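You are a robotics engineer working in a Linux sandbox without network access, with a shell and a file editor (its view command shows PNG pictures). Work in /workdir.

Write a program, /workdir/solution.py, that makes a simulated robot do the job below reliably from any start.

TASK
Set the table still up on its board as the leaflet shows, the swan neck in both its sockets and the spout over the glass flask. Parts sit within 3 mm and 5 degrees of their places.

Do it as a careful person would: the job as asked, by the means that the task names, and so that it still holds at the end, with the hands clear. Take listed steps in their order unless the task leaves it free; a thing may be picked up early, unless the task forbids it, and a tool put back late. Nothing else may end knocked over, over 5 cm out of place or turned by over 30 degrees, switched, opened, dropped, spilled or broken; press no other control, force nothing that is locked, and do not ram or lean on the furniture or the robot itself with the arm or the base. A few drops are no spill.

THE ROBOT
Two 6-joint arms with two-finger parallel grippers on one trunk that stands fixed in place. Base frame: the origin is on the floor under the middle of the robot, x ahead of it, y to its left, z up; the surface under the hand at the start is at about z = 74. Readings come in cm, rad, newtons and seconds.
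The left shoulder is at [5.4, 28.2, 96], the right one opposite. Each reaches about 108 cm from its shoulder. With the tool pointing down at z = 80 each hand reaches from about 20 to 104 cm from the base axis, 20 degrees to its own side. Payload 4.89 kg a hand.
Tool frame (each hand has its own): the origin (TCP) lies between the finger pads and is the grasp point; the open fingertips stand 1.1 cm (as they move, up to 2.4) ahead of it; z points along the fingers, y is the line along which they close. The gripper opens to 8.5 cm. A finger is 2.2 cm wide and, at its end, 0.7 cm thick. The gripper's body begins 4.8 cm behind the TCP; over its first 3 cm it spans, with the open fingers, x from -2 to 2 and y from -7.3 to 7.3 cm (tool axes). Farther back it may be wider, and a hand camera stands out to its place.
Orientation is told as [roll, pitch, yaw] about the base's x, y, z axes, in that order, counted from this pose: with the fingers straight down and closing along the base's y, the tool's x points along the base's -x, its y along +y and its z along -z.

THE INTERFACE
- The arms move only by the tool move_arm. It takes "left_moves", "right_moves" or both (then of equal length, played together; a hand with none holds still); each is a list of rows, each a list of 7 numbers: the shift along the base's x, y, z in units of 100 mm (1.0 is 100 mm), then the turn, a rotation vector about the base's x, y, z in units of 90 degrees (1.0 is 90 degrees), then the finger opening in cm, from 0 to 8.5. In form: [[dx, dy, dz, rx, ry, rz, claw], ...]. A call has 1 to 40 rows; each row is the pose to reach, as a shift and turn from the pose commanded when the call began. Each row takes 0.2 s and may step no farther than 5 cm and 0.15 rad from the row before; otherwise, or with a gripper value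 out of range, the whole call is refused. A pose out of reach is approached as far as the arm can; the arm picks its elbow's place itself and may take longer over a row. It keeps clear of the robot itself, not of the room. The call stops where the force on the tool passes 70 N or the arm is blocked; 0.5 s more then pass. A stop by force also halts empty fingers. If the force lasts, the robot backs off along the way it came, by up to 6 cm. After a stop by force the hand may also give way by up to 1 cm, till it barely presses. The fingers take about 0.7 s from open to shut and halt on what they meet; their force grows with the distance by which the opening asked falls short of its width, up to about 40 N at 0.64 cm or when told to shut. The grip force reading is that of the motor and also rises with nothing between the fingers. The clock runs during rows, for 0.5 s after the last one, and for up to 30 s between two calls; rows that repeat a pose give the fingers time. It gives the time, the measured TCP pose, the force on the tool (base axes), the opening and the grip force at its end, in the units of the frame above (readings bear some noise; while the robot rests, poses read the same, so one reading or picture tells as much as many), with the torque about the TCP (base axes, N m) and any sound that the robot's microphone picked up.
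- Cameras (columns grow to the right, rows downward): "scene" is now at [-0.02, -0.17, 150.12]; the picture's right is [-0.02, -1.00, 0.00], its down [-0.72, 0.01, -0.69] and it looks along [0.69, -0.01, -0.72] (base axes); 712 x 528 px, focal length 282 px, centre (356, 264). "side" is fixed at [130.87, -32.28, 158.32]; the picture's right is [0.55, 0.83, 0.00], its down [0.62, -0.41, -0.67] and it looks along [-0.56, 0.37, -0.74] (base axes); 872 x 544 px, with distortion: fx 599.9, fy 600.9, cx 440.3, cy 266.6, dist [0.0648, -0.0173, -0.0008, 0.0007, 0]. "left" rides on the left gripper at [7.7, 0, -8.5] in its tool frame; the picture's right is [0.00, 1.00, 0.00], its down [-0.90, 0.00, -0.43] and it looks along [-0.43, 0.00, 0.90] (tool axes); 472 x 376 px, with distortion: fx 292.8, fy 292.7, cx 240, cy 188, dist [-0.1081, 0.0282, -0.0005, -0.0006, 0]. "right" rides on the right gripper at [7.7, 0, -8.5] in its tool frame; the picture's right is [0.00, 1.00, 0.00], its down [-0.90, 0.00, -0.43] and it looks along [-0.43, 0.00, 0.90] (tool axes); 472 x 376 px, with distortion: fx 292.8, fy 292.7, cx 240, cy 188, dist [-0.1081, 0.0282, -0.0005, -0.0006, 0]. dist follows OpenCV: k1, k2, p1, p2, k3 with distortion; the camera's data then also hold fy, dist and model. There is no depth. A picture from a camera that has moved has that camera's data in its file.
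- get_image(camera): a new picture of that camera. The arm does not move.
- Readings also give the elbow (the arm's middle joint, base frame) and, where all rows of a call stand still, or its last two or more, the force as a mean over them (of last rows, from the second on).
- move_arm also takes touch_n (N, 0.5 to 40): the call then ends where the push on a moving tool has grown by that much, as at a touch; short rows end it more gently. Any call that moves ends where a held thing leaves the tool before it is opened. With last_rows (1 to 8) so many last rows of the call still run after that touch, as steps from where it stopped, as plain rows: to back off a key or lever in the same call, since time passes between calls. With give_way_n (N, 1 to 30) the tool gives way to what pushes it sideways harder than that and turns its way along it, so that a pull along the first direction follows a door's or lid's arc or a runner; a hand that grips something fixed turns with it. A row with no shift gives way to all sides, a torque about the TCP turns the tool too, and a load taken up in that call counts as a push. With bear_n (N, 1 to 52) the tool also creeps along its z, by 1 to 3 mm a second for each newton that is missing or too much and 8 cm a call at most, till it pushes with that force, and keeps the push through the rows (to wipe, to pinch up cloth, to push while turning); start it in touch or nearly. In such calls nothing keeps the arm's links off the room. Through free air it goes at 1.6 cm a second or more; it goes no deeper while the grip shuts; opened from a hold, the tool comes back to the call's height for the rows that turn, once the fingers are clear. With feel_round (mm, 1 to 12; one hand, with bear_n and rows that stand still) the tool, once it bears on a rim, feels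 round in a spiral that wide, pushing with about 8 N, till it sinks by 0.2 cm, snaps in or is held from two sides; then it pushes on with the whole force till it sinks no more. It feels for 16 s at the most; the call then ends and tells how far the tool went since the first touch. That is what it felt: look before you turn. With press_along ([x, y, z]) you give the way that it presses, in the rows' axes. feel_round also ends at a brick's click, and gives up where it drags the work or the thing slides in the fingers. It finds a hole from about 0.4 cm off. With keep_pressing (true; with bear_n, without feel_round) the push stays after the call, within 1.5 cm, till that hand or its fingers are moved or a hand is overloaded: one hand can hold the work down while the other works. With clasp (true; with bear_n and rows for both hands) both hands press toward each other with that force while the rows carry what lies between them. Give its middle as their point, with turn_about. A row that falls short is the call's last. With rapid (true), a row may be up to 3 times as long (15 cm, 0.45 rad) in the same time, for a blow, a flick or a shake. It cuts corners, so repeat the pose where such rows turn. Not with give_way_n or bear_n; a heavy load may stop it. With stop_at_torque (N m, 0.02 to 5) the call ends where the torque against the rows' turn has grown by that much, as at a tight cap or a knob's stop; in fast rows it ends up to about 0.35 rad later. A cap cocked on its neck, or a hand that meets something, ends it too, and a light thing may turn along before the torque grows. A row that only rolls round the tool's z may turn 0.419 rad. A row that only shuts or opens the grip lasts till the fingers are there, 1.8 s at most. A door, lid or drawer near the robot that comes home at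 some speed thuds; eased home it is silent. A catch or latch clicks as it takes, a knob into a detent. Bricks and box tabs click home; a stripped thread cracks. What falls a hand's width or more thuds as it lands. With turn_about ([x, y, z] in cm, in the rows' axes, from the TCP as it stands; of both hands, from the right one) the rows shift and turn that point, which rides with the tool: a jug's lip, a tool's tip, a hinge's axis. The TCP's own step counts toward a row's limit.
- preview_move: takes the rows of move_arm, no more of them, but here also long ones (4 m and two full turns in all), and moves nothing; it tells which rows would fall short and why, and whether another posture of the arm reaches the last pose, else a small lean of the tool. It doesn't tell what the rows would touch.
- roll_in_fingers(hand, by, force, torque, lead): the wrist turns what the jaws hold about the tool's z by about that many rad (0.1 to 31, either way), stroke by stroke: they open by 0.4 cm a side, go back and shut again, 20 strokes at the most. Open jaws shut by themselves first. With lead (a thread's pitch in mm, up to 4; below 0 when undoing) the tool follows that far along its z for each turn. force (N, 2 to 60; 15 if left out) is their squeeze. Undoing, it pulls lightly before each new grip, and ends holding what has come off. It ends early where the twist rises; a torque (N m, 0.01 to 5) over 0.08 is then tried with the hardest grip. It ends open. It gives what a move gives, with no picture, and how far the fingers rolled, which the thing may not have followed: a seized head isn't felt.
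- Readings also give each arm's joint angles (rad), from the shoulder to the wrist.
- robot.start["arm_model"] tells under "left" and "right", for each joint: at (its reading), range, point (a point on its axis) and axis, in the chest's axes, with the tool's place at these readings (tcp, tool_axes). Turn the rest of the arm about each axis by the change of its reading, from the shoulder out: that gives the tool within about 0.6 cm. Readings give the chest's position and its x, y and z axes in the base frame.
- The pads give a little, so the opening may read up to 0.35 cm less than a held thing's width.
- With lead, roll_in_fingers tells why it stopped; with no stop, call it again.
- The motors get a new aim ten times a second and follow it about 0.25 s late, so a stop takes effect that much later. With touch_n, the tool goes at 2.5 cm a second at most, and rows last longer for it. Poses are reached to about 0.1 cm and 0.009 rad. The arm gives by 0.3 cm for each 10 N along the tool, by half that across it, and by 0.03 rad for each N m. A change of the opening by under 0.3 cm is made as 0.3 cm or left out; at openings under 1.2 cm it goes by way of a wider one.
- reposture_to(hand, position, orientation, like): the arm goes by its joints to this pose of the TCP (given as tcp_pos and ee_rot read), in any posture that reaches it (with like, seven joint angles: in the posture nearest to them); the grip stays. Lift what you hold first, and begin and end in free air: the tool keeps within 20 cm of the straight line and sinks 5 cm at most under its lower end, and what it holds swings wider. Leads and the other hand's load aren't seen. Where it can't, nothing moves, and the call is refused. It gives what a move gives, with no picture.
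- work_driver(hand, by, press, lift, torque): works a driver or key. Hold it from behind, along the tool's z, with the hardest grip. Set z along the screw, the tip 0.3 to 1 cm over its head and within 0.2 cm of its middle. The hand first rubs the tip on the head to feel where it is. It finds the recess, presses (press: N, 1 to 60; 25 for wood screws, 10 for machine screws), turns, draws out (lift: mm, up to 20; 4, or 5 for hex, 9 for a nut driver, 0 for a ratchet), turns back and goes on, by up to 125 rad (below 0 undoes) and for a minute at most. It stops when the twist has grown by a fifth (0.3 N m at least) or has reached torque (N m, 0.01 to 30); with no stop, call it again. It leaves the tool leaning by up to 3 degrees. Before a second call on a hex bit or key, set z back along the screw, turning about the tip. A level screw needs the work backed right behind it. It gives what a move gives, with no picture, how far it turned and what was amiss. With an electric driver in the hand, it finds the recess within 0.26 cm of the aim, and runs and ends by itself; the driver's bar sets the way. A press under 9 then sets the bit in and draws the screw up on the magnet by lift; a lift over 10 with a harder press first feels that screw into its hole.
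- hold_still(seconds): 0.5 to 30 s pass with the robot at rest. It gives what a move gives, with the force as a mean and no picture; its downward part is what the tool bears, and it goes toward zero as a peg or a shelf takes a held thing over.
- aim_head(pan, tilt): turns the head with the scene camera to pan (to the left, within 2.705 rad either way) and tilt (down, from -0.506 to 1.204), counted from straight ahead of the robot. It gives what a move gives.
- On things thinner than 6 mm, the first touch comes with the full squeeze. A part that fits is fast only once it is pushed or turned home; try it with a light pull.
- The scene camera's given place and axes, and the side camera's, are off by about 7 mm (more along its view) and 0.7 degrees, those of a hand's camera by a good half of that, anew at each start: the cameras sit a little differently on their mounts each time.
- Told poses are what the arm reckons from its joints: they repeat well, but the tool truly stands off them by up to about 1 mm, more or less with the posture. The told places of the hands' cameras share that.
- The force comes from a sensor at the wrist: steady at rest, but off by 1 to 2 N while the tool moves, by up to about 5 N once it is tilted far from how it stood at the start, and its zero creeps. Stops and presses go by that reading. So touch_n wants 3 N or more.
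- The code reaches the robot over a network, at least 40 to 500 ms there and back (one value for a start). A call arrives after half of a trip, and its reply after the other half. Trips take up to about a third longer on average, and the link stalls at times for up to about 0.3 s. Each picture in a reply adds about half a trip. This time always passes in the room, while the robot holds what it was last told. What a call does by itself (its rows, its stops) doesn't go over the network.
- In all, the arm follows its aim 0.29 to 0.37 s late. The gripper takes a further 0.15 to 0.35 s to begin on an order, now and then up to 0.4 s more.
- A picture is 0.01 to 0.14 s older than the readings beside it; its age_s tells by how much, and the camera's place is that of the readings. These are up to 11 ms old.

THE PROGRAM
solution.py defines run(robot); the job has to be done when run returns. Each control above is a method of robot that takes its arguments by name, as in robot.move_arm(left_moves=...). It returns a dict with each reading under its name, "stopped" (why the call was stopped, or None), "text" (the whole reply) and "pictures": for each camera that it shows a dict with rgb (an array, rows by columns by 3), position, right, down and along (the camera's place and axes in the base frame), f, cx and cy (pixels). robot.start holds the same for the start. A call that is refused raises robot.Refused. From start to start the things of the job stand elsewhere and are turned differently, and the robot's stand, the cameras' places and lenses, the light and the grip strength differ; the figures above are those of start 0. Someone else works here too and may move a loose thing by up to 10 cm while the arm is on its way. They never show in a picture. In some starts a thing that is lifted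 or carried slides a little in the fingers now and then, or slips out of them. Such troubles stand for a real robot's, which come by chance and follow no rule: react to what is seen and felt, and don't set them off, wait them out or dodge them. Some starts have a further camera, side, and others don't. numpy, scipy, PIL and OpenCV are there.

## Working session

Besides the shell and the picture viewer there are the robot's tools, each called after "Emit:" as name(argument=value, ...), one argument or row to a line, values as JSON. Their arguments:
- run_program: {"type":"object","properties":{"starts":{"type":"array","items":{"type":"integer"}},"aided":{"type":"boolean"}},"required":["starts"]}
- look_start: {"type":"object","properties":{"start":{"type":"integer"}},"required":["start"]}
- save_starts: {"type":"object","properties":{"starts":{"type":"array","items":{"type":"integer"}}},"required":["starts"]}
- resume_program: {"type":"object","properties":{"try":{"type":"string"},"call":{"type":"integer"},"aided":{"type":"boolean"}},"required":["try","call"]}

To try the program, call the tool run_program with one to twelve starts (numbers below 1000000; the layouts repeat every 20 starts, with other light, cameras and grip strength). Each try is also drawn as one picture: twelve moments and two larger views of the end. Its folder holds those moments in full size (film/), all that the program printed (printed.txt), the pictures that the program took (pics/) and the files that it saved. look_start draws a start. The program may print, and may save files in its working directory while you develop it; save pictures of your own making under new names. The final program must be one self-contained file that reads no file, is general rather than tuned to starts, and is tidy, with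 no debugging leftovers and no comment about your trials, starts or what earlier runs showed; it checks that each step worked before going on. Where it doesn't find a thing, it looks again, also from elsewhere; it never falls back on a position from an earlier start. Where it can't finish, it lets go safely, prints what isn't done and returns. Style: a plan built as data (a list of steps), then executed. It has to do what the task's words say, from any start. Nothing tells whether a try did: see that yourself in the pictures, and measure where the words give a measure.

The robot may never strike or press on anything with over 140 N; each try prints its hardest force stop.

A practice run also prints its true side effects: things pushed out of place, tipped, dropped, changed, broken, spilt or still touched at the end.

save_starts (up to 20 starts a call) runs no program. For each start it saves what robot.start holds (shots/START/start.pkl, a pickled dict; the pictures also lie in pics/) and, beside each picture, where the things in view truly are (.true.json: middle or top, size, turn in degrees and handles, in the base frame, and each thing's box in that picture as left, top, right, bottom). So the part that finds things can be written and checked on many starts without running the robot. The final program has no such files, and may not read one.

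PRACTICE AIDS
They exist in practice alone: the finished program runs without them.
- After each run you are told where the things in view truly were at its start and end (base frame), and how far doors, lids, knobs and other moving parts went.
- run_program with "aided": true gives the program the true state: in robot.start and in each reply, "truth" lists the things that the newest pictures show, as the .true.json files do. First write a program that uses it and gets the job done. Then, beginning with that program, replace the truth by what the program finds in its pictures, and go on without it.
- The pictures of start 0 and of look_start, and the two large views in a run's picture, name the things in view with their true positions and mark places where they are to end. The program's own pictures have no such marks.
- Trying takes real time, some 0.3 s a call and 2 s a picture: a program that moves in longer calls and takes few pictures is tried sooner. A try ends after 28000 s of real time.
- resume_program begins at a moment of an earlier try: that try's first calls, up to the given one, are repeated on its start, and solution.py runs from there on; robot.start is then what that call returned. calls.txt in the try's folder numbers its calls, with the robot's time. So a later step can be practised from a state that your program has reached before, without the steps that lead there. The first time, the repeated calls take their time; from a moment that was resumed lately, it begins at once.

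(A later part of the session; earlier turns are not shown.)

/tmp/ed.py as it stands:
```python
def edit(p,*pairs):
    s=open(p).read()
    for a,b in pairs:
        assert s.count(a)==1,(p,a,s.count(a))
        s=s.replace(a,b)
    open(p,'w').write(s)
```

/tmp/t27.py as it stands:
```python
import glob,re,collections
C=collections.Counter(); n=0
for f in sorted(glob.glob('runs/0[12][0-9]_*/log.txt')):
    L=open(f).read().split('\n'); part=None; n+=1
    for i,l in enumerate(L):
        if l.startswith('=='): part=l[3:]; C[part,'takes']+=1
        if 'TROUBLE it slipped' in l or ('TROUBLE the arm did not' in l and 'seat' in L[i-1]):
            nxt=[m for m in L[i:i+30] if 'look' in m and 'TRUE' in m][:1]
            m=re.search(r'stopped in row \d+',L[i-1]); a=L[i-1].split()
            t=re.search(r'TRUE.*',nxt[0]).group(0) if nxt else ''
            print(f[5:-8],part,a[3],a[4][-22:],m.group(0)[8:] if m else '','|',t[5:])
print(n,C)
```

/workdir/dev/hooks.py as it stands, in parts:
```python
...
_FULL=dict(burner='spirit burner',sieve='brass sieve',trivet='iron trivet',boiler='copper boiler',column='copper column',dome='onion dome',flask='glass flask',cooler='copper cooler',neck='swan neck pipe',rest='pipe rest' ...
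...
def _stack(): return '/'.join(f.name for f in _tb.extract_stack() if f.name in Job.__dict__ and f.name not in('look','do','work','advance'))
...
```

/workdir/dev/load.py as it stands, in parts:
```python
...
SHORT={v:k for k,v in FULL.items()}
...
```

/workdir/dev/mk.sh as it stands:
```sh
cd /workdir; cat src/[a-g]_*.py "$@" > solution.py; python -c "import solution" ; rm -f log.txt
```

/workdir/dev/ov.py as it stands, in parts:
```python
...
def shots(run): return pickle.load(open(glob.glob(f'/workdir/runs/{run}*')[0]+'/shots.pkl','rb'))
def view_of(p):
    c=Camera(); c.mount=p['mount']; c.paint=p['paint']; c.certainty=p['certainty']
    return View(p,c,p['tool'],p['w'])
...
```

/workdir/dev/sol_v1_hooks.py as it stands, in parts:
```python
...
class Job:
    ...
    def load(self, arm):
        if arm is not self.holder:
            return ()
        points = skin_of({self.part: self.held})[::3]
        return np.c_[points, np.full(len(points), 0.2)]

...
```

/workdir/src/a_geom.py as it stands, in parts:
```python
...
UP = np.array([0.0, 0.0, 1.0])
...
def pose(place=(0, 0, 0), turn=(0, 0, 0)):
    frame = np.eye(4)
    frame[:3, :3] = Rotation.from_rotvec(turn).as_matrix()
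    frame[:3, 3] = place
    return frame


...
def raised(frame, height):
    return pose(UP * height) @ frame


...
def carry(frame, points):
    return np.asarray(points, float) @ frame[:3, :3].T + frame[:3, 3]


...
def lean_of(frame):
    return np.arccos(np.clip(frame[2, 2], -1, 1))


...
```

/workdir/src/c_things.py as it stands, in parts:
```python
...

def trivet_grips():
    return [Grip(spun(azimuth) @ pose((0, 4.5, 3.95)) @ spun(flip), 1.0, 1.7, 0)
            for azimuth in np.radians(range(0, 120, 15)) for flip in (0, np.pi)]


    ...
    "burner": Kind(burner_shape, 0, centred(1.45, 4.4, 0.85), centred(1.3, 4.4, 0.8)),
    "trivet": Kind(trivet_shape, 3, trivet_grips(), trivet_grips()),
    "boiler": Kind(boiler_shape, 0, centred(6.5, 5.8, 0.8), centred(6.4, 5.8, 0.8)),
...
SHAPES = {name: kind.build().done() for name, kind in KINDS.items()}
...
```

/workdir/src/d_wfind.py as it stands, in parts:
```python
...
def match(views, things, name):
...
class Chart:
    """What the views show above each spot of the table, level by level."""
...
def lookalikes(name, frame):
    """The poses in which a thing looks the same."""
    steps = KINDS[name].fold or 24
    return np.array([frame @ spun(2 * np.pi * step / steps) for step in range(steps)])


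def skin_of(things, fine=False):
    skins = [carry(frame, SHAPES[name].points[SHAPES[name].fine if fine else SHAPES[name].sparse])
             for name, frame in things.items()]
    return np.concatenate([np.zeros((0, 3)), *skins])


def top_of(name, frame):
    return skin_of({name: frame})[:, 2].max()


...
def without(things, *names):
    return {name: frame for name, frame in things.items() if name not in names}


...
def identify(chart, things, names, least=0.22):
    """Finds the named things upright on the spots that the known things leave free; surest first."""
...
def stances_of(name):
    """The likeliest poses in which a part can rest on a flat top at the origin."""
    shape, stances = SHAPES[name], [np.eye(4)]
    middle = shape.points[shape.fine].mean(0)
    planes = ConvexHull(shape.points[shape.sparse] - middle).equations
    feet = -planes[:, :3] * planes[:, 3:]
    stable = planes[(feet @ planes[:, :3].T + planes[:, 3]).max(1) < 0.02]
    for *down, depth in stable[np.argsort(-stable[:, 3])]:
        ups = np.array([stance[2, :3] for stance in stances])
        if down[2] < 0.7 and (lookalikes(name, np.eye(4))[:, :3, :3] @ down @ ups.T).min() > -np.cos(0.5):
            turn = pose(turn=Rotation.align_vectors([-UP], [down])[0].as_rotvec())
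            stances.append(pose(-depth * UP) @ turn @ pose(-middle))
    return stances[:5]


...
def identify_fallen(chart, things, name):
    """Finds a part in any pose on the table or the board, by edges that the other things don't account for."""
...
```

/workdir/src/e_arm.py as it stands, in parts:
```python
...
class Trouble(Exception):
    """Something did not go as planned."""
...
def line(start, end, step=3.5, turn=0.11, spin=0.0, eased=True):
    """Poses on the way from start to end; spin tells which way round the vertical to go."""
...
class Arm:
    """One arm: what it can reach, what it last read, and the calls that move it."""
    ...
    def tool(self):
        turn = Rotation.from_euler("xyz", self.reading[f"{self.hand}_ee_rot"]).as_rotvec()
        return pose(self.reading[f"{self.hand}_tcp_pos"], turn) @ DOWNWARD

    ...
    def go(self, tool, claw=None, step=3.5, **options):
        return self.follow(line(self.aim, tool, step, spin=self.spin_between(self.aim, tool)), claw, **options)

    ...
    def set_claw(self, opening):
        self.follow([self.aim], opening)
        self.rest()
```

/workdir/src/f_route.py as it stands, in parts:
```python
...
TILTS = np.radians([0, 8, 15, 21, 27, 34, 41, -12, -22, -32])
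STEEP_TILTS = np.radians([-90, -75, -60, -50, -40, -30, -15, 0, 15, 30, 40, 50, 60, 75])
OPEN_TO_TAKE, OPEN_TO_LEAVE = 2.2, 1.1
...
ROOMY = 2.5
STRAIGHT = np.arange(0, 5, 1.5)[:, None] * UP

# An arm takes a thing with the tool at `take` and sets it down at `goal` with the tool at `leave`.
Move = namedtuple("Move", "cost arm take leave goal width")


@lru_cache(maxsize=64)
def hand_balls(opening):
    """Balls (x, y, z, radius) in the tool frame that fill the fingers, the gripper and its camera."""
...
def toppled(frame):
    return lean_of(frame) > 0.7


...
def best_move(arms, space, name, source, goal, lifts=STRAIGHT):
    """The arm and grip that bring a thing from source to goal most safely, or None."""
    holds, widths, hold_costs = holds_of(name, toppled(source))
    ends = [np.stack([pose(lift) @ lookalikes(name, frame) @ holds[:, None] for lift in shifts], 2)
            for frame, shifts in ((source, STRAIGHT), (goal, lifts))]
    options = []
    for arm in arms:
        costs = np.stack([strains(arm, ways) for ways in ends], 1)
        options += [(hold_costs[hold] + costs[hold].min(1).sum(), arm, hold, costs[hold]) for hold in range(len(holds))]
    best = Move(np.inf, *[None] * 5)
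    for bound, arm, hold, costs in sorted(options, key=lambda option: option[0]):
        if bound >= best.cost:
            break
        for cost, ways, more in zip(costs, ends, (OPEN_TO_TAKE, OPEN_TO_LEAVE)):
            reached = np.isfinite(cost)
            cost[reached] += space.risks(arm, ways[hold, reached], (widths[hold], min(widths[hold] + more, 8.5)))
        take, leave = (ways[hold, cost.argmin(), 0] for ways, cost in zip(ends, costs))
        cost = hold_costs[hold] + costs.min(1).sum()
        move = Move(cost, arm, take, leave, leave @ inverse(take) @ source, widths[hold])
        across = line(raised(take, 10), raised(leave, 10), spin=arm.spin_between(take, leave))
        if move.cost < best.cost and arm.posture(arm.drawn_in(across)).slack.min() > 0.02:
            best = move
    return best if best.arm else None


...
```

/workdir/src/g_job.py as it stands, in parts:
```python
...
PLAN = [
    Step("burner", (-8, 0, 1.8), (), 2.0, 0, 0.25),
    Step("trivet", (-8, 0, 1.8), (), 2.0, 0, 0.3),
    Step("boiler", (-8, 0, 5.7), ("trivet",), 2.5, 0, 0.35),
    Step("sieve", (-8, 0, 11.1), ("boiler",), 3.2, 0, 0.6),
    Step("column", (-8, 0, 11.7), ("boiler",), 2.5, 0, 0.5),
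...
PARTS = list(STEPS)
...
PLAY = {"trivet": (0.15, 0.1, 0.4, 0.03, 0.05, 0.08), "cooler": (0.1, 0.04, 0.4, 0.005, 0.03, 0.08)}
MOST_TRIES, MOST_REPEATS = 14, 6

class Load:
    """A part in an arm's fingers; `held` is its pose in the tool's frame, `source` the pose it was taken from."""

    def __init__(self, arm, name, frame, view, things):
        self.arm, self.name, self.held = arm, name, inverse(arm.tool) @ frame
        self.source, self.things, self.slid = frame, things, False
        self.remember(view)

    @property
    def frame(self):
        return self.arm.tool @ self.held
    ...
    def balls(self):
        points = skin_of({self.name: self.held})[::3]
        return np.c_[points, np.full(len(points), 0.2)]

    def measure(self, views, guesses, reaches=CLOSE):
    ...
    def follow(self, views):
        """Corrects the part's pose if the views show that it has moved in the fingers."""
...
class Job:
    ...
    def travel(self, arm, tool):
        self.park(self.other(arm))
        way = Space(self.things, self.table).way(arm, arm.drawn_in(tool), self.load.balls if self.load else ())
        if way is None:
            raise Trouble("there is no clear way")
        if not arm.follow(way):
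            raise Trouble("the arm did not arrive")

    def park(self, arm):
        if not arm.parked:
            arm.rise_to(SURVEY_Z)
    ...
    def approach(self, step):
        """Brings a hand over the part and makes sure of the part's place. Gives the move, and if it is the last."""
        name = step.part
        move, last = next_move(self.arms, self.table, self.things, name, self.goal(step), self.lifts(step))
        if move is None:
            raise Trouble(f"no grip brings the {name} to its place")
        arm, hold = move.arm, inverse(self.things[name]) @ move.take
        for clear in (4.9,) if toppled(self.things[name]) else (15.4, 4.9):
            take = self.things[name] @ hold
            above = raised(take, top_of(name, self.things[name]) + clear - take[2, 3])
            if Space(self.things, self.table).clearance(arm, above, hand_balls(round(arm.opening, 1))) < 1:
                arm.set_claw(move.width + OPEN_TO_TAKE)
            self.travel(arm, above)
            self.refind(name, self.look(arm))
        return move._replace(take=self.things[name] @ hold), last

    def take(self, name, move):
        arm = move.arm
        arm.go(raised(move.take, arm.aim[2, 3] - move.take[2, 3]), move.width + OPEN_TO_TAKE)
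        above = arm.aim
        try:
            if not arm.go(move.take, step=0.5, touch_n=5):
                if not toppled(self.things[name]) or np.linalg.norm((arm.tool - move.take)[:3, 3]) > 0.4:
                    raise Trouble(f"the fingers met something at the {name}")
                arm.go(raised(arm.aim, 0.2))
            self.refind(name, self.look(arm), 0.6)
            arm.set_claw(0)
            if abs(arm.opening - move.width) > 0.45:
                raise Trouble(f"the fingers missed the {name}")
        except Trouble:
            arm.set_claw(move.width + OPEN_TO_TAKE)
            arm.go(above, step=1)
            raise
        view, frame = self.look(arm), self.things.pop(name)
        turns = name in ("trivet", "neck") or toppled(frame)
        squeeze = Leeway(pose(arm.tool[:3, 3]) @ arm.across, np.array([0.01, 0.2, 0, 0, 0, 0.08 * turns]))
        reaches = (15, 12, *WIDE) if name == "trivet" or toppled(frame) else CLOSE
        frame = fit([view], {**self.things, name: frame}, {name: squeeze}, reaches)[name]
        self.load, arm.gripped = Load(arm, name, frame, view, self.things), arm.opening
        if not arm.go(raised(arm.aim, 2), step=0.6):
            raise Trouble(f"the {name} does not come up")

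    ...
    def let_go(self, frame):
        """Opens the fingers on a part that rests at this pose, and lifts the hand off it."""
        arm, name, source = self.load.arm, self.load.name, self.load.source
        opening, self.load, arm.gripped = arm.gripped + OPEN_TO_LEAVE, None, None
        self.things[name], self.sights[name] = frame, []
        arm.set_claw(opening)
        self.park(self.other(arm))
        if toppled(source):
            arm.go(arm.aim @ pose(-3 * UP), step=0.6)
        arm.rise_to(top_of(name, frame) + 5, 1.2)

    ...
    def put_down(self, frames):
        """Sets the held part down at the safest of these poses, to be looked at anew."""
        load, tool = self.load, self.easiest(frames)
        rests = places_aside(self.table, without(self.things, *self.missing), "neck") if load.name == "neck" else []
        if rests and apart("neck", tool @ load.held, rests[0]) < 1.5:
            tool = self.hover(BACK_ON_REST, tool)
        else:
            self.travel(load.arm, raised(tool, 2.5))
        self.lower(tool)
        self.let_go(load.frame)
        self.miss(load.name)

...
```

View /workdir/dev/a.png

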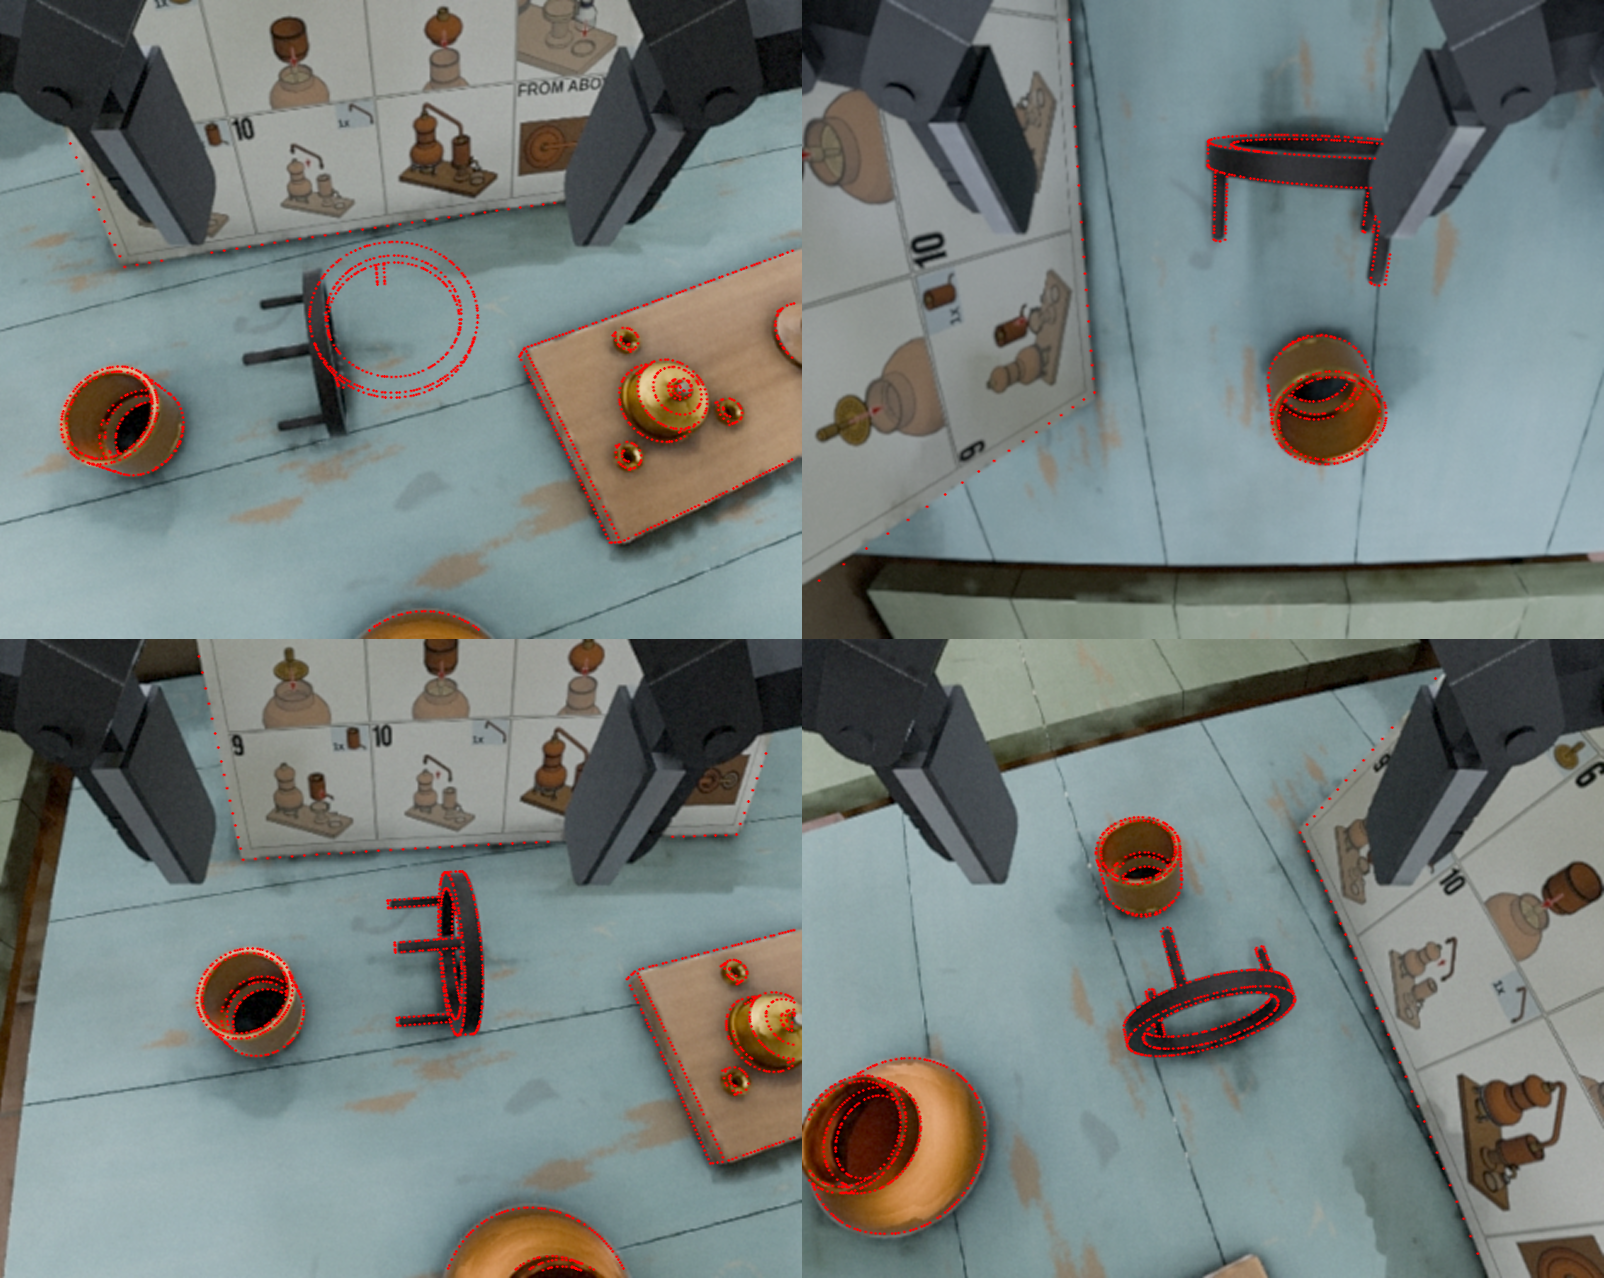

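```bash
cd /workdir; sed -i "s/m=re.search(r'stopped in row \\\\d+',L\[i-1\]); a=L\[i-1\].split()/q=[m for m in L[i-4:i] if ' move ' in m or ' hold ' in m][-1]; m=re.search(r'stopped in row \\\\d+',q); a=q.split()/" /tmp/t27.py; python /tmp/t27.py | sort -k2,2 | cut -c1-120
```

```text
69 Counter({('neck', 'takes'): 133, ('dome', 'takes'): 91, ('burner', 'takes'): 84, ('trivet', 'takes'): 79, ('column', 
027_start25 boiler 33 seat/hover/travel in row 7 | [56.5, 13.8, 77.5] y-66 t0 z74.0
027_start33 boiler 24 seat/hover/travel in row 14 | [72.4, 33.6, 77.5] y-91 t0 z74.0
027_start33 boiler 7 take in row 7 | [69.0, 41.1, 77.5] y-80 t0 z74.0
024_start32 burner 7 take in row 7 | [58.3, -14.1, 75.7] y73 t0 z74.0
028_start17 burner 7 take in row 7 | [52.7, 13.5, 75.7] y-49 t0 z74.0
029_start22 burner 33 seat/hover/travel in row 6 | [55.0, 2.1, 75.7] y-71 t0 z74.0
023_start25 column 37 seat/hover/travel in row 20 | [82.3, 20.1, 76.5] y100 t0 z74.0
027_start25 column 37 seat/hover/travel in row 6 | [76.7, 30.8, 76.5] y100 t0 z74.0
028_start12 column 23 at/hover/travel/travel in row 12 | [68.1, 31.2, 76.5] y-36 t0 z74.0
029_start18 column 11 seat/hover in row 7 | [74.1, 31.0, 76.5] y46 t0 z74.0
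022_start28 cooler 29 seat/hover/travel in row 5 | [56.4, -34.0, 78.5] y81 t0 z74.0
024_start20 cooler 31 seat/hover/travel in row 5 | [60.8, -29.0, 78.5] y97 t0 z74.0
024_start32 cooler 39 seat/hover/travel in row 16 | [59.9, -35.0, 78.5] y162 t0 z74.0
027_start33 cooler 26 seat/hover/travel in row 8 | [97.4, -9.4, 78.7] y37 t90 z73.9
028_start22 cooler 29 seat/hover/travel in row 5 | [53.8, -11.8, 78.5] y94 t0 z74.0
029_start18 cooler 9 seat/hover in row 8 | [50.2, -28.9, 78.5] y-105 t0 z74.0
019_start2 dome 29 seat/hover/travel in row 19 | [65.5, 7.7, 76.9] y-69 t0 z74.0
019_start9 dome 26 seat/hover/travel in row 5 | [62.9, -41.4, 76.9] y-123 t0 z74.0
023_start21 dome 25 seat/hover/travel in row 4 | [52.2, -9.4, 76.9] y-26 t0 z74.0
023_start21 dome 25 seat/hover/travel in row 6 | [52.1, -9.6, 76.9] y-26 t0 z74.0
024_start23 dome 29 seat/hover/travel in row 16 | [48.8, -15.6, 76.9] y28 t0 z74.0
024_start25 dome 7 take in row 7 | [53.1, -1.5, 76.9] y168 t0 z74.0
027_start22 dome 29 seat/hover/travel in row 8 | [60.3, -2.0, 76.6] y54 t126 z71.8
028_start12 dome 31 at/hover/travel/travel in row 20 | [11.3, -53.1, 2.6] y52 t128 z-2.5
028_start17 dome 28 seat/hover/travel in row 6 | [52.6, 30.1, 76.6] y-164 t128 z71.5
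028_start22 dome 29 seat/hover/travel in row 5 | [57.2, 12.1, 76.9] y-54 t0 z74.0
028_start22 dome 29 seat/hover/travel in row 8 | [61.7, 13.7, 77.6] y-45 t56 z71.8
028_start22 dome 30 at/hover/travel/travel in row 8 | [55.9, 11.8, 76.9] y-76 t0 z74.0
029_start3 dome 7 take in row 7 | [56.3, -30.1, 76.9] y-141 t0 z74.0
022_start25 neck 15 put_down/travel in row 13 | [61.2, 0.1, 74.8] y59 t97 z73.1
022_start25 neck 40 seat/hover/travel in row 7 | [60.1, 2.1, 74.8] y66 t97 z73.1
022_start28 neck 40 at/hover/travel/travel in row 6 | [62.8, -25.8, 75.6] y-92 t116 z71.6
023_start25 neck 37 at/hover/travel/travel in row 30 | [70.0, -1.7, 74.8] y115 t97 z73.1
024_start20 neck 7 take in row 7 | [87.9, -12.2, 76.5] y136 t94 z75.3
024_start25 neck 23 put_down/travel in row 6 | [76.2, -24.5, 74.8] y89 t97 z73.1
024_start25 neck 34 unload/put_down/travel in row 11 | [75.0, -39.2, 75.4] y122 t81 z73.7
021_start21 sieve 28 seat/hover/travel in row 7 | [52.4, 20.4, 75.7] y-159 t0 z74.0
027_start22 sieve 33 seat/hover/travel in row 20 | [71.4, 12.9, 75.7] y-34 t0 z74.0
029_start18 sieve 8 seat/hover in row 8 | [66.5, 20.6, 75.7] y21 t0 z74.0
017_start5 trivet 28 seat/travel  | 
029_start12 trivet 23 seat/hover/travel  | [78.8, 26.6, 78.9] y175 t90 z73.0
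```

```bash
cd /workdir; awk '/== trivet/{f=1} f' runs/017_start5/log.txt | cut -c1-230 | grep -B3 -A3 -m1 TROUBLE; echo; grep -h -B3 "NOTE slid" runs/02*/log.txt | grep -A3 -E "inhand \[-?0\.., -?[345]\." | grep -E "NOTE slid|look" | cut -c1-150 | head -40
```

```text
69   look 25 take TRUE [77.1, 9.9, 76.2] y-149 t0 z74.0
70   move r 7 take t 163.9 [78.09, 5.65, 79.98] F [-0.3, -0.8, -2.0] M [-0.02, -0.1, 0.0] w 1.15 43.1  TRUE [77.1, 9.9, 78.2] y-149 t0 z76.0 inhand [0.7, 4.4, 1.7]
71   move r 28 seat/travel t 170.3 [99.39, -15.33, 81.32] F [0.8, -0.1, -2.5] M [-0.1, 0.02, -0.03] w 1.15 42.7  TRUE [100.0, -11.0, 79.5] y-170 t0 z77.3 inhand [0.7, 4.4, 1.7]
   TROUBLE the arm did not arrive
bur-0.07
FINAL burner [-0.1, -0.03, -0.0] 0 0
FINAL trivet [-0.1, -0.03, 1.5] 0.9999999999999887 0

173   look 55 seat/hover/line_up TRUE [80.4, -1.6, 79.4] y-58 t8 z76.5 inhand [0.0, -4.5, 2.8]
   NOTE slid [-0.03, 0.03, -0.04] [-1.4, -0.9, -3.2]
101   look 34 seat/hover/line_up TRUE [72.0, 4.3, 79.5] y-32 t1 z77.2 inhand [0.0, 4.4, 3.0]
   NOTE slid [0.01, -0.04, 0.54] [0.4, -0.1, 1.7]
87   look 31 seat/hover/line_up TRUE [88.8, -1.4, 80.0] y-47 t1 z77.6 inhand [0.3, -4.3, 2.5]
   NOTE slid [0.04, 0.08, 0.07] [-0.8, -0.7, 0.2]
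69   look 26 seat/hover/line_up/watch TRUE [100.0, -11.0, 80.1] y-170 t0 z77.8 inhand [0.7, -4.3, 2.3]
   NOTE slid [0.08, 0.11, -0.1] [-1.5, 0.3, -2.2]
87   look 31 seat/hover/line_up/watch TRUE [91.9, -10.0, 79.8] y69 t3 z77.3 inhand [0.7, 4.3, 2.6]
   NOTE slid [-0.02, -0.06, 0.2] [1.5, -2.1, -0.9]
71   look 26 seat/hover/line_up/watch TRUE [91.6, -2.5, 80.0] y71 t4 z77.4 inhand [0.3, 4.4, 2.5]
   NOTE slid [-0.17, -0.06, 0.22] [1.6, -3.4, -0.6]
103   look 36 take TRUE [91.6, -2.5, 78.0] y71 t0 z75.8
105   look 37 seat/hover/line_up/watch TRUE [91.6, -2.5, 80.0] y71 t0 z77.8 inhand [0.4, 4.4, 2.4]
   NOTE slid [0.07, -0.02, -0.0] [2.0, 0.1, 7.1]
69   look 26 seat/hover/line_up/watch TRUE [78.8, 16.7, 78.7] y35 t1 z76.4 inhand [0.0, -4.4, 3.8]
   NOTE slid [0.06, 0.11, 1.33] [-1.1, 0.8, -3.7]
127   look 41 seat/hover/line_up/watch TRUE [84.5, 3.0, 79.9] y-73 t1 z77.7 inhand [-0.1, -4.3, 2.6]
   NOTE slid [-0.02, 0.04, 0.15] [-0.8, 0.0, -3.8]
85   look 31 seat/hover/line_up/watch TRUE [84.3, 2.9, 79.7] y-74 t1 z77.4 inhand [0.1, -4.4, 2.8]
   NOTE slid [0.06, 0.01, 0.34] [-0.9, -0.2, -2.4]
71   look 26 seat/hover/line_up/watch TRUE [66.3, 6.6, 79.9] y29 t1 z77.6 inhand [0.0, -4.4, 2.5]
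   NOTE slid [0.01, 0.03, 0.19] [-0.5, -0.2, -1.9]
```

```bash
cd /workdir; cat > /tmp/e2.py <<'E'
exec(open('/tmp/ed.py').read())
edit('src/f_route.py',
('''STRAIGHT = np.arange(0, 5, 1.5)[:, None] * UP
''','''STRAIGHT = np.arange(0, 5, 1.5)[:, None] * UP
# The fingers go round a toppled part, and off it again, along their own length.
BACK_OFF = [pose(-back * UP) for back in (1.5, 3, 5)]
'''),
('''    ends = [np.stack([pose(lift) @ lookalikes(name, frame) @ holds[:, None] for lift in shifts], 2)
            for frame, shifts in ((source, STRAIGHT), (goal, lifts))]
''','''    ends, backs = [], BACK_OFF if toppled(source) else []
    for frame, shifts in ((source, STRAIGHT), (goal, lifts)):
        tools = lookalikes(name, frame) @ holds[:, None]
        ends.append(np.stack([pose(lift) @ tools for lift in shifts] + [tools @ back for back in backs], 2))
'''),
('''@lru_cache
def holds_of(''','''def entry_to(take, frame):
    """The tool pose down to which the hand comes straight, on its way to take a part that rests at this pose."""
    return take @ BACK_OFF[-1] if toppled(frame) else take


@lru_cache
def holds_of('''))
edit('src/g_job.py',
('''            take = self.things[name] @ hold
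            above = raised(take, top_of(name, self.things[name]) + clear - take[2, 3])
''','''            entry = entry_to(self.things[name] @ hold, self.things[name])
            above = raised(entry, top_of(name, self.things[name]) + clear - entry[2, 3])
'''),
('''        arm = move.arm
        arm.go(raised(move.take, arm.aim[2, 3] - move.take[2, 3]), move.width + OPEN_TO_TAKE)
        above = arm.aim
        try:
            if not arm.go(move.take, step=0.5, touch_n=5):
''','''        arm, entry = move.arm, entry_to(move.take, self.things[name])
        arm.go(raised(entry, arm.aim[2, 3] - entry[2, 3]), move.width + OPEN_TO_TAKE)
        above = arm.aim
        way = line(above, entry, 0.5) + line(entry, move.take, 0.5)
        try:
            if not arm.follow(way, touch_n=5):
'''),
('''            arm.set_claw(move.width + OPEN_TO_TAKE)
            arm.go(above, step=1)
            raise
''','''            arm.set_claw(move.width + OPEN_TO_TAKE)
            arm.follow([tool for tool in way[::-1] if tool[2, 3] > arm.aim[2, 3]] or [above])
            raise
'''),
('''            arm.go(arm.aim @ pose(-3 * UP), step=0.6)
''','''            arm.go(arm.aim @ BACK_OFF[-1], step=0.6)
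'''),
('''        self.source, self.things, self.slid = frame, things, False
''','''        self.source, self.things, self.slid, self.sag = frame, things, False, 0
'''),
('''        points = skin_of({self.name: self.held})[::3]
        return''','''        points = skin_of({self.name: self.held})[::3]
        points = np.r_[points, points - self.sag * self.arm.tool[2, :3]] if self.sag else points
        return'''),
('''    """A part in an arm's fingers; `held` is its pose in the tool's frame, `source` the pose it was taken from."""
''','''    """A part in an arm's fingers.

    `held` is its pose in the tool's frame, `source` the pose it was taken from, `sag` how much lower it may hang.
    """
'''),
('''        if not arm.follow(way):
            raise Trouble("the arm did not arrive")
''','''        if not arm.follow(way):
            if self.load:
                self.load.sag = MOST_SAG
            raise Trouble("the arm did not arrive")
'''),
('''raised(tool, 2.5))''','''raised(tool, 2.5 + load.sag))'''),
('''MOST_TRIES, MOST_REPEATS''','''MOST_SAG = 6.0
MOST_TRIES, MOST_REPEATS'''))
E
python /tmp/e2.py; cat > dev/swing.py <<'E'

import random as _rnd
_DROPS=['trivet']; _fo=Arm.follow
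def _follow(self,way,claw=None,**o):
    j=_J[0]
    if j.load and j.load.arm is self and j.load.name in _DROPS and _stack().endswith('hover/travel') and len(way)>8:
        name=j.load.name; _DROPS.remove(name); g=self.gripped; self.gripped=None; here=self.aim
        _fo(self,line(here,raised(here,_rnd.choice([4,6,8])))); w=_rnd.choice([1.5,1.7,1.9]); n=_rnd.choice([1,2,3])
        rows=[[0,0,0,0,0,0,w]]*n+[[0,0,0,0,0,0,0.]]*4
        self.reading=self.robot.move_arm(**{self.hand+'_moves':rows}); self.reading=self.robot.hold_still(seconds=1)
        self.robot.get_image(camera='scene'); t=_T[_FULL[name]]
        print('SWING',w,n,'-> tilt',t['tilt'],'z',t['centre'][2],'w',self.opening,'call',self.robot.n)
        self.gripped=g
        if self.lost_hold: raise Trouble('dropped')
        return _fo(self,line(self.aim,way[6])+way[7:],claw,**o)
    return _fo(self,way,claw,**o)
Arm.follow=_follow
del PLAN[3:]
E
sh dev/mk.sh dev/hooks.py dev/swing.py
```

```text
(no output)
```

Emit:
run_program(
  starts=[12,13,14,15,16,17],
  aided=true,
)

```text
start 12: the program ran to its end; ended at 1085 s after 435 calls; force stops 0; side effects: none; picture: runs/030_start12/film.png
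truly, at the start (base frame, cm): still board middle [71.3, -2.7, 79.1], turned -86.0 degrees; spirit burner middle [58.3, -14.1, 75.7], turned 70.0 degrees; iron trivet middle [79.6, 20.6, 76.2], turned -96.0 degrees; copper boiler middle [58.9, 24.7, 77.5], turned 59.0 degrees; brass sieve middle [51.9, -4.8, 75.7], turned -34.0 degrees; copper column middle [78.3, 38.0, 76.5], turned -3.0 degrees; onion dome middle [53.8, -22.9, 76.9], turned -170.0 degrees; copper cooler middle [57.6, -39.2, 78.5], turned 138.0 degrees; swan neck pipe middle [77.2, -34.4, 80.2], turned -65.0 degrees; glass flask middle [72.1, -52.7, 76.5], turned -137.0 degrees; pipe rest middle [77.2, -34.4, 77.7], turned -65.0 degrees; leaflet middle [99.4, 17.2, 87.3], turned -96.0 degrees
truly, at the end (base frame, cm): still board middle [71.3, -2.7, 79.1], turned -86.0 degrees; spirit burner middle [70.7, 5.3, 77.5], turned 74.0 degrees; iron trivet middle [86.7, 36.3, 76.2], turned 44.0 degrees; copper boiler middle [58.9, 24.7, 77.5], turned 59.0 degrees; brass sieve middle [51.9, -4.8, 75.7], turned -34.0 degrees; copper column middle [78.0, 38.4, 76.5], turned 0.0 degrees; onion dome middle [53.8, -22.9, 76.9], turned -170.0 degrees; copper cooler middle [57.6, -39.2, 78.5], turned 138.0 degrees; swan neck pipe middle [77.2, -34.4, 80.2], turned -65.0 degrees; glass flask middle [72.1, -52.7, 76.5], turned -137.0 degrees
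SWING 1.5 2 -> tilt 180 z 76.2 w 0.0 call 71
Setback: dropped.
Setback: the trivet is not where it was.
Setback: no grip brings the trivet to its place.
Setback: the trivet is nowhere to be seen.
Setback: the trivet is nowhere to be seen.
Setback: no grip brings the trivet to its place.
Setback: the trivet is nowhere to be seen.
Setback: the trivet is not where it was.
Setback: no grip brings the trivet to its place.
Setback: no grip brings the trivet to its place.
Setback: the trivet is nowhere to be seen.
Setback: no grip brings the trivet to its place.
Setback: no grip brings the trivet to its place.
Not in place: trivet, boiler, sieve, column, dome, flask, cooler, neck.
highs | search tri, search tri, search tri, search tri, search tri, search tri, search tri, search tri
final bur 0.05, tri 34.93 y10 t180, boi 23.45

start 13: the program ran to its end; ended at 424 s after 171 calls; force stops 0; side effects: none; picture: runs/030_start13/film.png
truly, at the start (base frame, cm): still board middle [82.8, -1.2, 79.1], turned -100.0 degrees; spirit burner middle [66.4, 11.0, 75.7], turned -82.0 degrees; iron trivet middle [79.4, 22.7, 76.2], turned -115.0 degrees; copper boiler middle [68.9, 41.1, 77.5], turned -80.0 degrees; brass sieve middle [65.1, -4.8, 75.7], turned 136.0 degrees; copper column middle [88.7, 38.9, 76.5], turned 89.0 degrees; onion dome middle [61.9, -15.1, 76.9], turned 8.0 degrees; copper cooler middle [102.4, -15.9, 78.5], turned -48.0 degrees; swan neck pipe middle [90.6, -30.8, 80.2], turned -103.0 degrees; glass flask middle [62.9, -28.0, 76.5], turned -132.0 degrees; pipe rest middle [90.6, -30.8, 77.7], turned -103.0 degrees
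truly, at the end (base frame, cm): still board middle [82.8, -1.2, 79.1], turned -100.0 degrees; spirit burner middle [84.2, 6.7, 77.5], turned -77.0 degrees; iron trivet middle [84.2, 6.7, 78.0], turned -99.0 degrees; copper boiler middle [84.3, 6.6, 83.2], turned -119.0 degrees; brass sieve middle [65.1, -4.8, 75.7], turned 136.0 degrees; copper column middle [88.7, 38.9, 76.5], turned 89.0 degrees; onion dome middle [61.9, -15.1, 76.9], turned 8.0 degrees; copper cooler middle [102.4, -15.9, 78.5], turned -48.0 degrees; swan neck pipe middle [90.6, -30.8, 80.2], turned -103.0 degrees; glass flask middle [62.9, -28.0, 76.5], turned -132.0 degrees
SWING 1.7 2 -> tilt 54 z 77.3 w 0.0 call 71
Setback: dropped.
Not in place: sieve, column, dome, flask, cooler, neck.
highs | search tri, search tri
final bur 0.02, tri 0.02, boi 0.14

start 14: the program ran to its end; ended at 1271 s after 450 calls; force stops 0; side effects: none; picture: runs/030_start14/film.png
truly, at the start (base frame, cm): still board middle [66.7, -1.1, 79.1], turned -97.0 degrees; spirit burner middle [50.7, 31.4, 75.7], turned 82.0 degrees; iron trivet middle [64.7, 27.7, 76.2], turned 172.0 degrees; copper boiler middle [57.7, 44.4, 77.5], turned 55.0 degrees; brass sieve middle [53.9, 0.1, 75.7], turned -73.0 degrees; copper column middle [76.4, 41.1, 76.5], turned -107.0 degrees; onion dome middle [50.6, -16.7, 76.9], turned 26.0 degrees; copper cooler middle [52.4, -43.6, 78.5], turned 140.0 degrees; swan neck pipe middle [77.5, -32.2, 80.2], turned -111.0 degrees; glass flask middle [63.7, -24.8, 76.5], turned -127.0 degrees; pipe rest middle [77.5, -32.2, 77.7], turned -111.0 degrees; leaflet middle [95.3, 29.7, 87.3], turned -95.0 degrees
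truly, at the end (base frame, cm): still board middle [66.7, -1.1, 79.1], turned -97.0 degrees; spirit burner middle [67.6, 6.9, 77.5], turned 75.0 degrees; iron trivet middle [77.3, 18.0, 76.2], turned -76.0 degrees; copper boiler middle [57.7, 44.4, 77.5], turned 55.0 degrees; brass sieve middle [53.9, 0.1, 75.7], turned -73.0 degrees; copper column middle [76.4, 41.1, 76.5], turned -107.0 degrees; onion dome middle [50.6, -16.7, 76.9], turned 26.0 degrees; copper cooler middle [52.4, -43.6, 78.5], turned 140.0 degrees; swan neck pipe middle [77.5, -32.2, 80.2], turned -111.0 degrees; glass flask middle [63.7, -24.8, 76.5], turned -127.0 degrees
SWING 1.7 3 -> tilt 180 z 76.2 w 0.0 call 71
Setback: dropped.
Setback: the fingers missed the trivet.
Setback: the trivet is not where it was.
Setback: the trivet is not where it was.
Setback: the trivet is nowhere to be seen.
Setback: the trivet is not where it was.
Setback: the trivet is not where it was.
Setback: the trivet is nowhere to be seen.
Setback: the trivet is not where it was.
Setback: the trivet is not where it was.
Not in place: trivet, boiler, sieve, column, dome, flask, cooler, neck.
highs | search tri, search tri, search tri, search tri, search tri, search tri, search tri
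final bur 0.10, tri 14.85 y21 t180, boi 39.28

start 15: the program ran to its end; ended at 436 s after 178 calls; force stops 0; side effects: none; picture: runs/030_start15/film.png
truly, at the start (base frame, cm): still board middle [78.3, -4.1, 79.1], turned -171.0 degrees; spirit burner middle [74.4, 13.5, 75.7], turned -99.0 degrees; iron trivet middle [86.7, 14.3, 76.2], turned 135.0 degrees; copper boiler middle [64.3, 45.4, 77.5], turned -161.0 degrees; brass sieve middle [88.4, 31.4, 75.7], turned -82.0 degrees; copper column middle [81.0, 45.0, 76.5], turned -135.0 degrees; onion dome middle [53.2, -3.9, 76.9], turned -133.0 degrees; copper cooler middle [62.2, -36.3, 78.5], turned -104.0 degrees; swan neck pipe middle [89.7, -32.1, 80.2], turned -80.0 degrees; glass flask middle [102.0, -9.4, 76.5], turned -146.0 degrees; pipe rest middle [89.7, -32.1, 77.7], turned -80.0 degrees
truly, at the end (base frame, cm): still board middle [78.3, -4.0, 79.1], turned -171.0 degrees; spirit burner middle [86.2, -2.9, 77.5], turned -120.0 degrees; iron trivet middle [86.2, -2.8, 78.0], turned 68.0 degrees; copper boiler middle [86.3, -2.7, 83.2], turned 162.0 degrees; brass sieve middle [88.4, 31.4, 75.7], turned -82.0 degrees; copper column middle [81.0, 45.0, 76.5], turned -135.0 degrees; onion dome middle [53.2, -3.9, 76.9], turned -133.0 degrees; copper cooler middle [62.2, -36.3, 78.5], turned -104.0 degrees; swan neck pipe middle [89.7, -32.1, 80.2], turned -80.0 degrees; glass flask middle [102.0, -9.4, 76.5], turned -146.0 degrees
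SWING 1.5 1 -> tilt 53 z 77.3 w 0.0 call 73
Setback: dropped.
Not in place: sieve, column, dome, flask, cooler, neck.
highs | search tri, search tri
final bur 0.15, tri 0.05, boi 0.11

start 16: the program ran to its end; ended at 463 s after 195 calls; force stops 0; side effects: none; picture: runs/030_start16/film.png
truly, at the start (base frame, cm): still board middle [82.1, -5.0, 79.1], turned 96.0 degrees; spirit burner middle [63.7, -1.0, 75.7], turned 15.0 degrees; iron trivet middle [81.5, 19.6, 76.2], turned -83.0 degrees; copper boiler middle [64.4, 23.0, 77.5], turned -121.0 degrees; brass sieve middle [55.3, -8.2, 75.7], turned 4.0 degrees; copper column middle [70.2, 39.7, 76.5], turned -178.0 degrees; onion dome middle [65.0, -16.1, 76.9], turned 155.0 degrees; copper cooler middle [68.0, -30.9, 78.5], turned -63.0 degrees; swan neck pipe middle [81.5, -36.2, 80.2], turned -104.0 degrees; glass flask middle [94.2, -20.4, 76.5], turned -4.0 degrees; pipe rest middle [81.5, -36.2, 77.7], turned -104.0 degrees
truly, at the end (base frame, cm): still board middle [82.1, -5.0, 79.1], turned 96.0 degrees; spirit burner middle [83.0, -13.0, 77.5], turned -9.0 degrees; iron trivet middle [82.9, -12.9, 78.0], turned -24.0 degrees; copper boiler middle [83.0, -13.0, 83.2], turned -157.0 degrees; brass sieve middle [55.3, -8.2, 75.7], turned 4.0 degrees; copper column middle [70.2, 39.7, 76.5], turned -178.0 degrees; onion dome middle [65.0, -16.1, 76.9], turned 155.0 degrees; copper cooler middle [68.0, -30.9, 78.5], turned -63.0 degrees; swan neck pipe middle [81.5, -36.2, 80.2], turned -104.0 degrees; glass flask middle [94.2, -20.4, 76.5], turned -4.0 degrees
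SWING 1.7 3 -> tilt 54 z 77.3 w 0.0 call 72
Setback: dropped.
Setback: the boiler is not where it was.
Not in place: sieve, column, dome, flask, cooler, neck.
highs | search tri, search tri, search boi
final bur 0.08, tri 0.07, boi 0.08

start 17: the program ran to its end; ended at 420 s after 172 calls; force stops 0; side effects: none; picture: runs/030_start17/film.png
truly, at the start (base frame, cm): still board middle [76.8, 5.2, 79.1], turned 163.0 degrees; spirit burner middle [77.0, 22.0, 75.7], turned -83.0 degrees; iron trivet middle [78.5, 34.3, 76.2], turned -110.0 degrees; copper boiler middle [62.1, 50.8, 77.5], turned -144.0 degrees; brass sieve middle [59.2, 24.6, 75.7], turned -161.0 degrees; copper column middle [79.5, 50.1, 76.5], turned 1.0 degrees; onion dome middle [65.3, -27.2, 76.9], turned 173.0 degrees; copper cooler middle [50.7, -3.9, 78.5], turned -110.0 degrees; swan neck pipe middle [74.2, -22.3, 80.2], turned -87.0 degrees; glass flask middle [60.7, -13.7, 76.5], turned 153.0 degrees; pipe rest middle [74.2, -22.3, 77.7], turned -87.0 degrees; leaflet middle [100.2, 40.6, 87.3], turned -97.0 degrees
truly, at the end (base frame, cm): still board middle [76.8, 5.2, 79.1], turned 163.0 degrees; spirit burner middle [84.5, 3.0, 77.5], turned -99.0 degrees; iron trivet middle [84.4, 2.9, 78.0], turned -76.0 degrees; copper boiler middle [84.5, 2.9, 83.2], turned 170.0 degrees; brass sieve middle [59.2, 24.6, 75.7], turned -161.0 degrees; copper column middle [79.5, 50.1, 76.5], turned 1.0 degrees; onion dome middle [65.3, -27.2, 76.9], turned 173.0 degrees; copper cooler middle [50.7, -3.9, 78.5], turned -110.0 degrees; swan neck pipe middle [74.2, -22.3, 80.2], turned -87.0 degrees; glass flask middle [60.7, -13.7, 76.5], turned 153.0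 degrees
SWING 1.9 3 -> tilt 54 z 77.3 w 0.0 call 71
Setback: dropped.
Not in place: sieve, column, dome, flask, cooler, neck.
highs | search tri, search tri
final bur 0.15, tri 0.06, boi 0.06
```

```bash
cd /workdir; cat > /tmp/e3.py <<'E'
exec(open('/tmp/ed.py').read())
edit('src/d_wfind.py',('if down[2] < 0.7 and (lookalikes','if (lookalikes'))
edit('src/f_route.py',('[-90, -75, -60, -50, -40, -30, -15, 0, 15, 30, 40, 50, 60, 75]','[-140, -130, -90, -75, -60, -50, -40, -30, -15, 0, 15, 30, 40, 50, 60, 75, 130, 140]'))
edit('src/c_things.py',('def trivet_grips():','def trivet_grips(depth):'),('1.0, 1.7, 0)','1.0, depth, 1.7 - depth)'),('trivet_grips(), trivet_grips())','trivet_grips(1.7), trivet_grips(1.7) + trivet_grips(-0.3))'))
E
python /tmp/e3.py; cat > /tmp/t28.py <<'E'
import sys; A=sys.argv; __name__='x'
exec(open('/workdir/dev/ov.py').read())
print({n:[round(np.degrees(lean_of(s))) for s in stances_of(n)] for n in PARTS})
def cases():
    for run in sorted(glob.glob('runs/02[3-9]_*')+glob.glob('runs/03*_*')):
        try: S=pickle.load(open(run+'/shots.pkl','rb'))
        except Exception: continue
        seen=set()
        for i,p in enumerate(S[:-2]):
            n=p['part']
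            if n not in (None,'neck') and all(q['tag']=='search/look_round' for q in S[i:i+3]) and S[i-1]['tag']!='search/look_round':
                t=[t for q in S[i:i+3] for t in q['truth'] or [] if SHORT.get(t['name'])==n]
                if t and t[0]['centre'][2]<80 and t[0]['foot_top_z'][0]<74.5 and (t[0]['tilt'],*np.round(t[0]['centre'])) not in seen:
                    seen.add((t[0]['tilt'],*np.round(t[0]['centre']))); yield run[5:],i,n,S[i:i+3],t[0]
if not A[1:]:
  for run,i,n,P,t in cases():
    if t['tilt']==0 and i%3: continue
    V=[view_of(p) for p in P]; T=without(P[0]['things'],n); c=np.array(t['centre'])
    d=lambda f:'none' if f is None else '%.1f t%.0f e%.2f s%.2f'%(np.linalg.norm((carry(f,SHAPES[n].middle)-c)[:2]),np.degrees(lean_of(f)),match(V,{**T,n:f},n).edges,match(V,{**T,n:f},n).score)
    u=identify(Chart(V,c[:2]-27,c[:2]+33),T,[n],.45).get(n); t0=time.time()
    f=identify_fallen(Chart(V,c[:2]-27,c[:2]+33,on_wood=True),T,n).get(n)
    print(run[:3]+run[9:],i,n[:3],'t%d'%t['tilt'],'|',d(u),'|',d(f),'%.0fs'%(time.time()-t0),flush=True)
E
timeout 570 python /tmp/t28.py
```

```text
{'burner': [0, 144, 90, 180], 'trivet': [0, 180, 55, 81, 80], 'boiler': [0, 180, 118, 65], 'sieve': [0, 122, 77], 'column': [0, 180, 90], 'dome': [0, 126, 63, 180, 91], 'flask': [0, 89, 180], 'cooler': [0, 90, 90, 90, 90], 'neck': [0, 96, 96]}
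02324 63 dom t0 | 0.0 t0 e0.81 s0.81 | 0.0 t0 e0.81 s0.81 14s
02324 78 fla t93 | none | 0.7 t0 e0.45 s0.29 2s
02324 84 fla t0 | 0.2 t0 e0.62 s0.53 | 0.2 t0 e0.64 s0.54 2s
02420 69 coo t0 | 0.1 t0 e0.82 s0.82 | 0.1 t0 e0.81 s0.81 17s
02425 69 dom t0 | 0.1 t0 e0.65 s0.65 | 0.1 t0 e0.65 s0.65 11s
02640 24 tri t0 | 0.1 t0 e0.83 s0.75 | 0.1 t0 e0.83 s0.75 8s
02722 54 sie t0 | 0.1 t0 e0.76 s0.76 | 0.1 t0 e0.75 s0.75 4s
02722 75 dom t126 | none | 0.2 t126 e0.64 s0.64 12s
02724 24 tri t0 | 0.0 t0 e0.72 s0.68 | 0.0 t0 e0.72 s0.68 5s
02725 24 tri t0 | 0.1 t0 e0.77 s0.75 | 0.1 t0 e0.77 s0.75 9s
02733 33 boi t0 | 0.1 t0 e0.70 s0.70 | 0.1 t0 e0.70 s0.70 11s
02733 95 coo t90 | none | 2.0 t90 e0.58 s0.58 17s
02811 63 dom t0 | 0.1 t0 e0.77 s0.77 | 0.1 t0 e0.77 s0.77 13s
02811 86 coo t90 | none | 0.1 t90 e0.75 s0.75 18s
02812 66 dom t128 | none | none 2s
02814 48 col t90 | none | 0.0 t90 e0.69 s0.69 8s
02814 74 col t180 | none | 0.1 t180 e0.64 s0.57 8s
02814 156 col t90 | none | 0.1 t90 e0.68 s0.68 8s
02814 162 col t0 | 0.1 t0 e0.72 s0.60 | 0.1 t0 e0.72 s0.60 8s
02814 177 dom t0 | 0.0 t0 e0.79 s0.79 | 0.0 t0 e0.79 s0.79 15s
02814 192 fla t92 | none | 0.1 t89 e0.56 s0.44 2s
02814 213 fla t0 | 0.1 t0 e0.59 s0.51 | 0.0 t0 e0.64 s0.54 2s
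02816 63 dom t0 | 0.0 t0 e0.66 s0.66 | 0.0 t0 e0.65 s0.65 17s
02817 81 dom t128 | none | 0.1 t126 e0.61 s0.61 17s
02817 87 dom t128 | none | 0.3 t126 e0.68 s0.68 16s
02817 121 coo t90 | none | 2.6 t90 e0.68 s0.66 13s
02822 48 col t0 | 0.2 t0 e0.65 s0.55 | 0.2 t0 e0.65 s0.54 9s
02822 72 dom t0 | 0.1 t0 e0.73 s0.73 | 0.1 t0 e0.73 s0.73 13s
02822 79 dom t56 | none | 0.1 t63 e0.65 s0.65 15s
02822 100 fla t93 | none | 0.1 t89 e0.62 s0.41 2s
02912 26 tri t90 | none | 0.1 t90 e0.83 s0.70 9s
02918 90 coo t0 | 0.0 t0 e0.61 s0.61 | 0.0 t0 e0.61 s0.61 15s
0293 54 dom t0 | 0.1 t0 e0.84 s0.84 | 0.1 t0 e0.84 s0.84 11s
03012 27 tri t180 | none | 0.1 t180 e0.82 s0.16 7s
03013 27 tri t54 | none | 0.2 t55 e0.77 s0.63 7s
03013 33 tri t0 | 0.1 t0 e0.77 s0.77 | 0.1 t0 e0.77 s0.77 9s
03014 27 tri t180 | none | 0.0 t180 e0.86 s0.30 6s
03015 27 tri t53 | none | 0.2 t55 e0.73 s0.42 6s
03015 33 tri t0 | 0.1 t0 e0.85 s0.85 | 0.1 t0 e0.85 s0.85 9s
03016 27 tri t54 | none | 0.0 t55 e0.74 s0.63 7s
03016 33 tri t0 | 0.0 t0 e0.71 s0.70 | 0.0 t0 e0.71 s0.70 10s
03016 45 boi t0 | 0.0 t0 e0.68 s0.68 | 0.0 t0 e0.68 s0.68 12s
03017 27 tri t54 | none | 0.1 t55 e0.76 s0.42 6s
03017 33 tri t0 | 0.1 t0 e0.80 s0.80 | 0.1 t0 e0.80 s0.80 8s
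```

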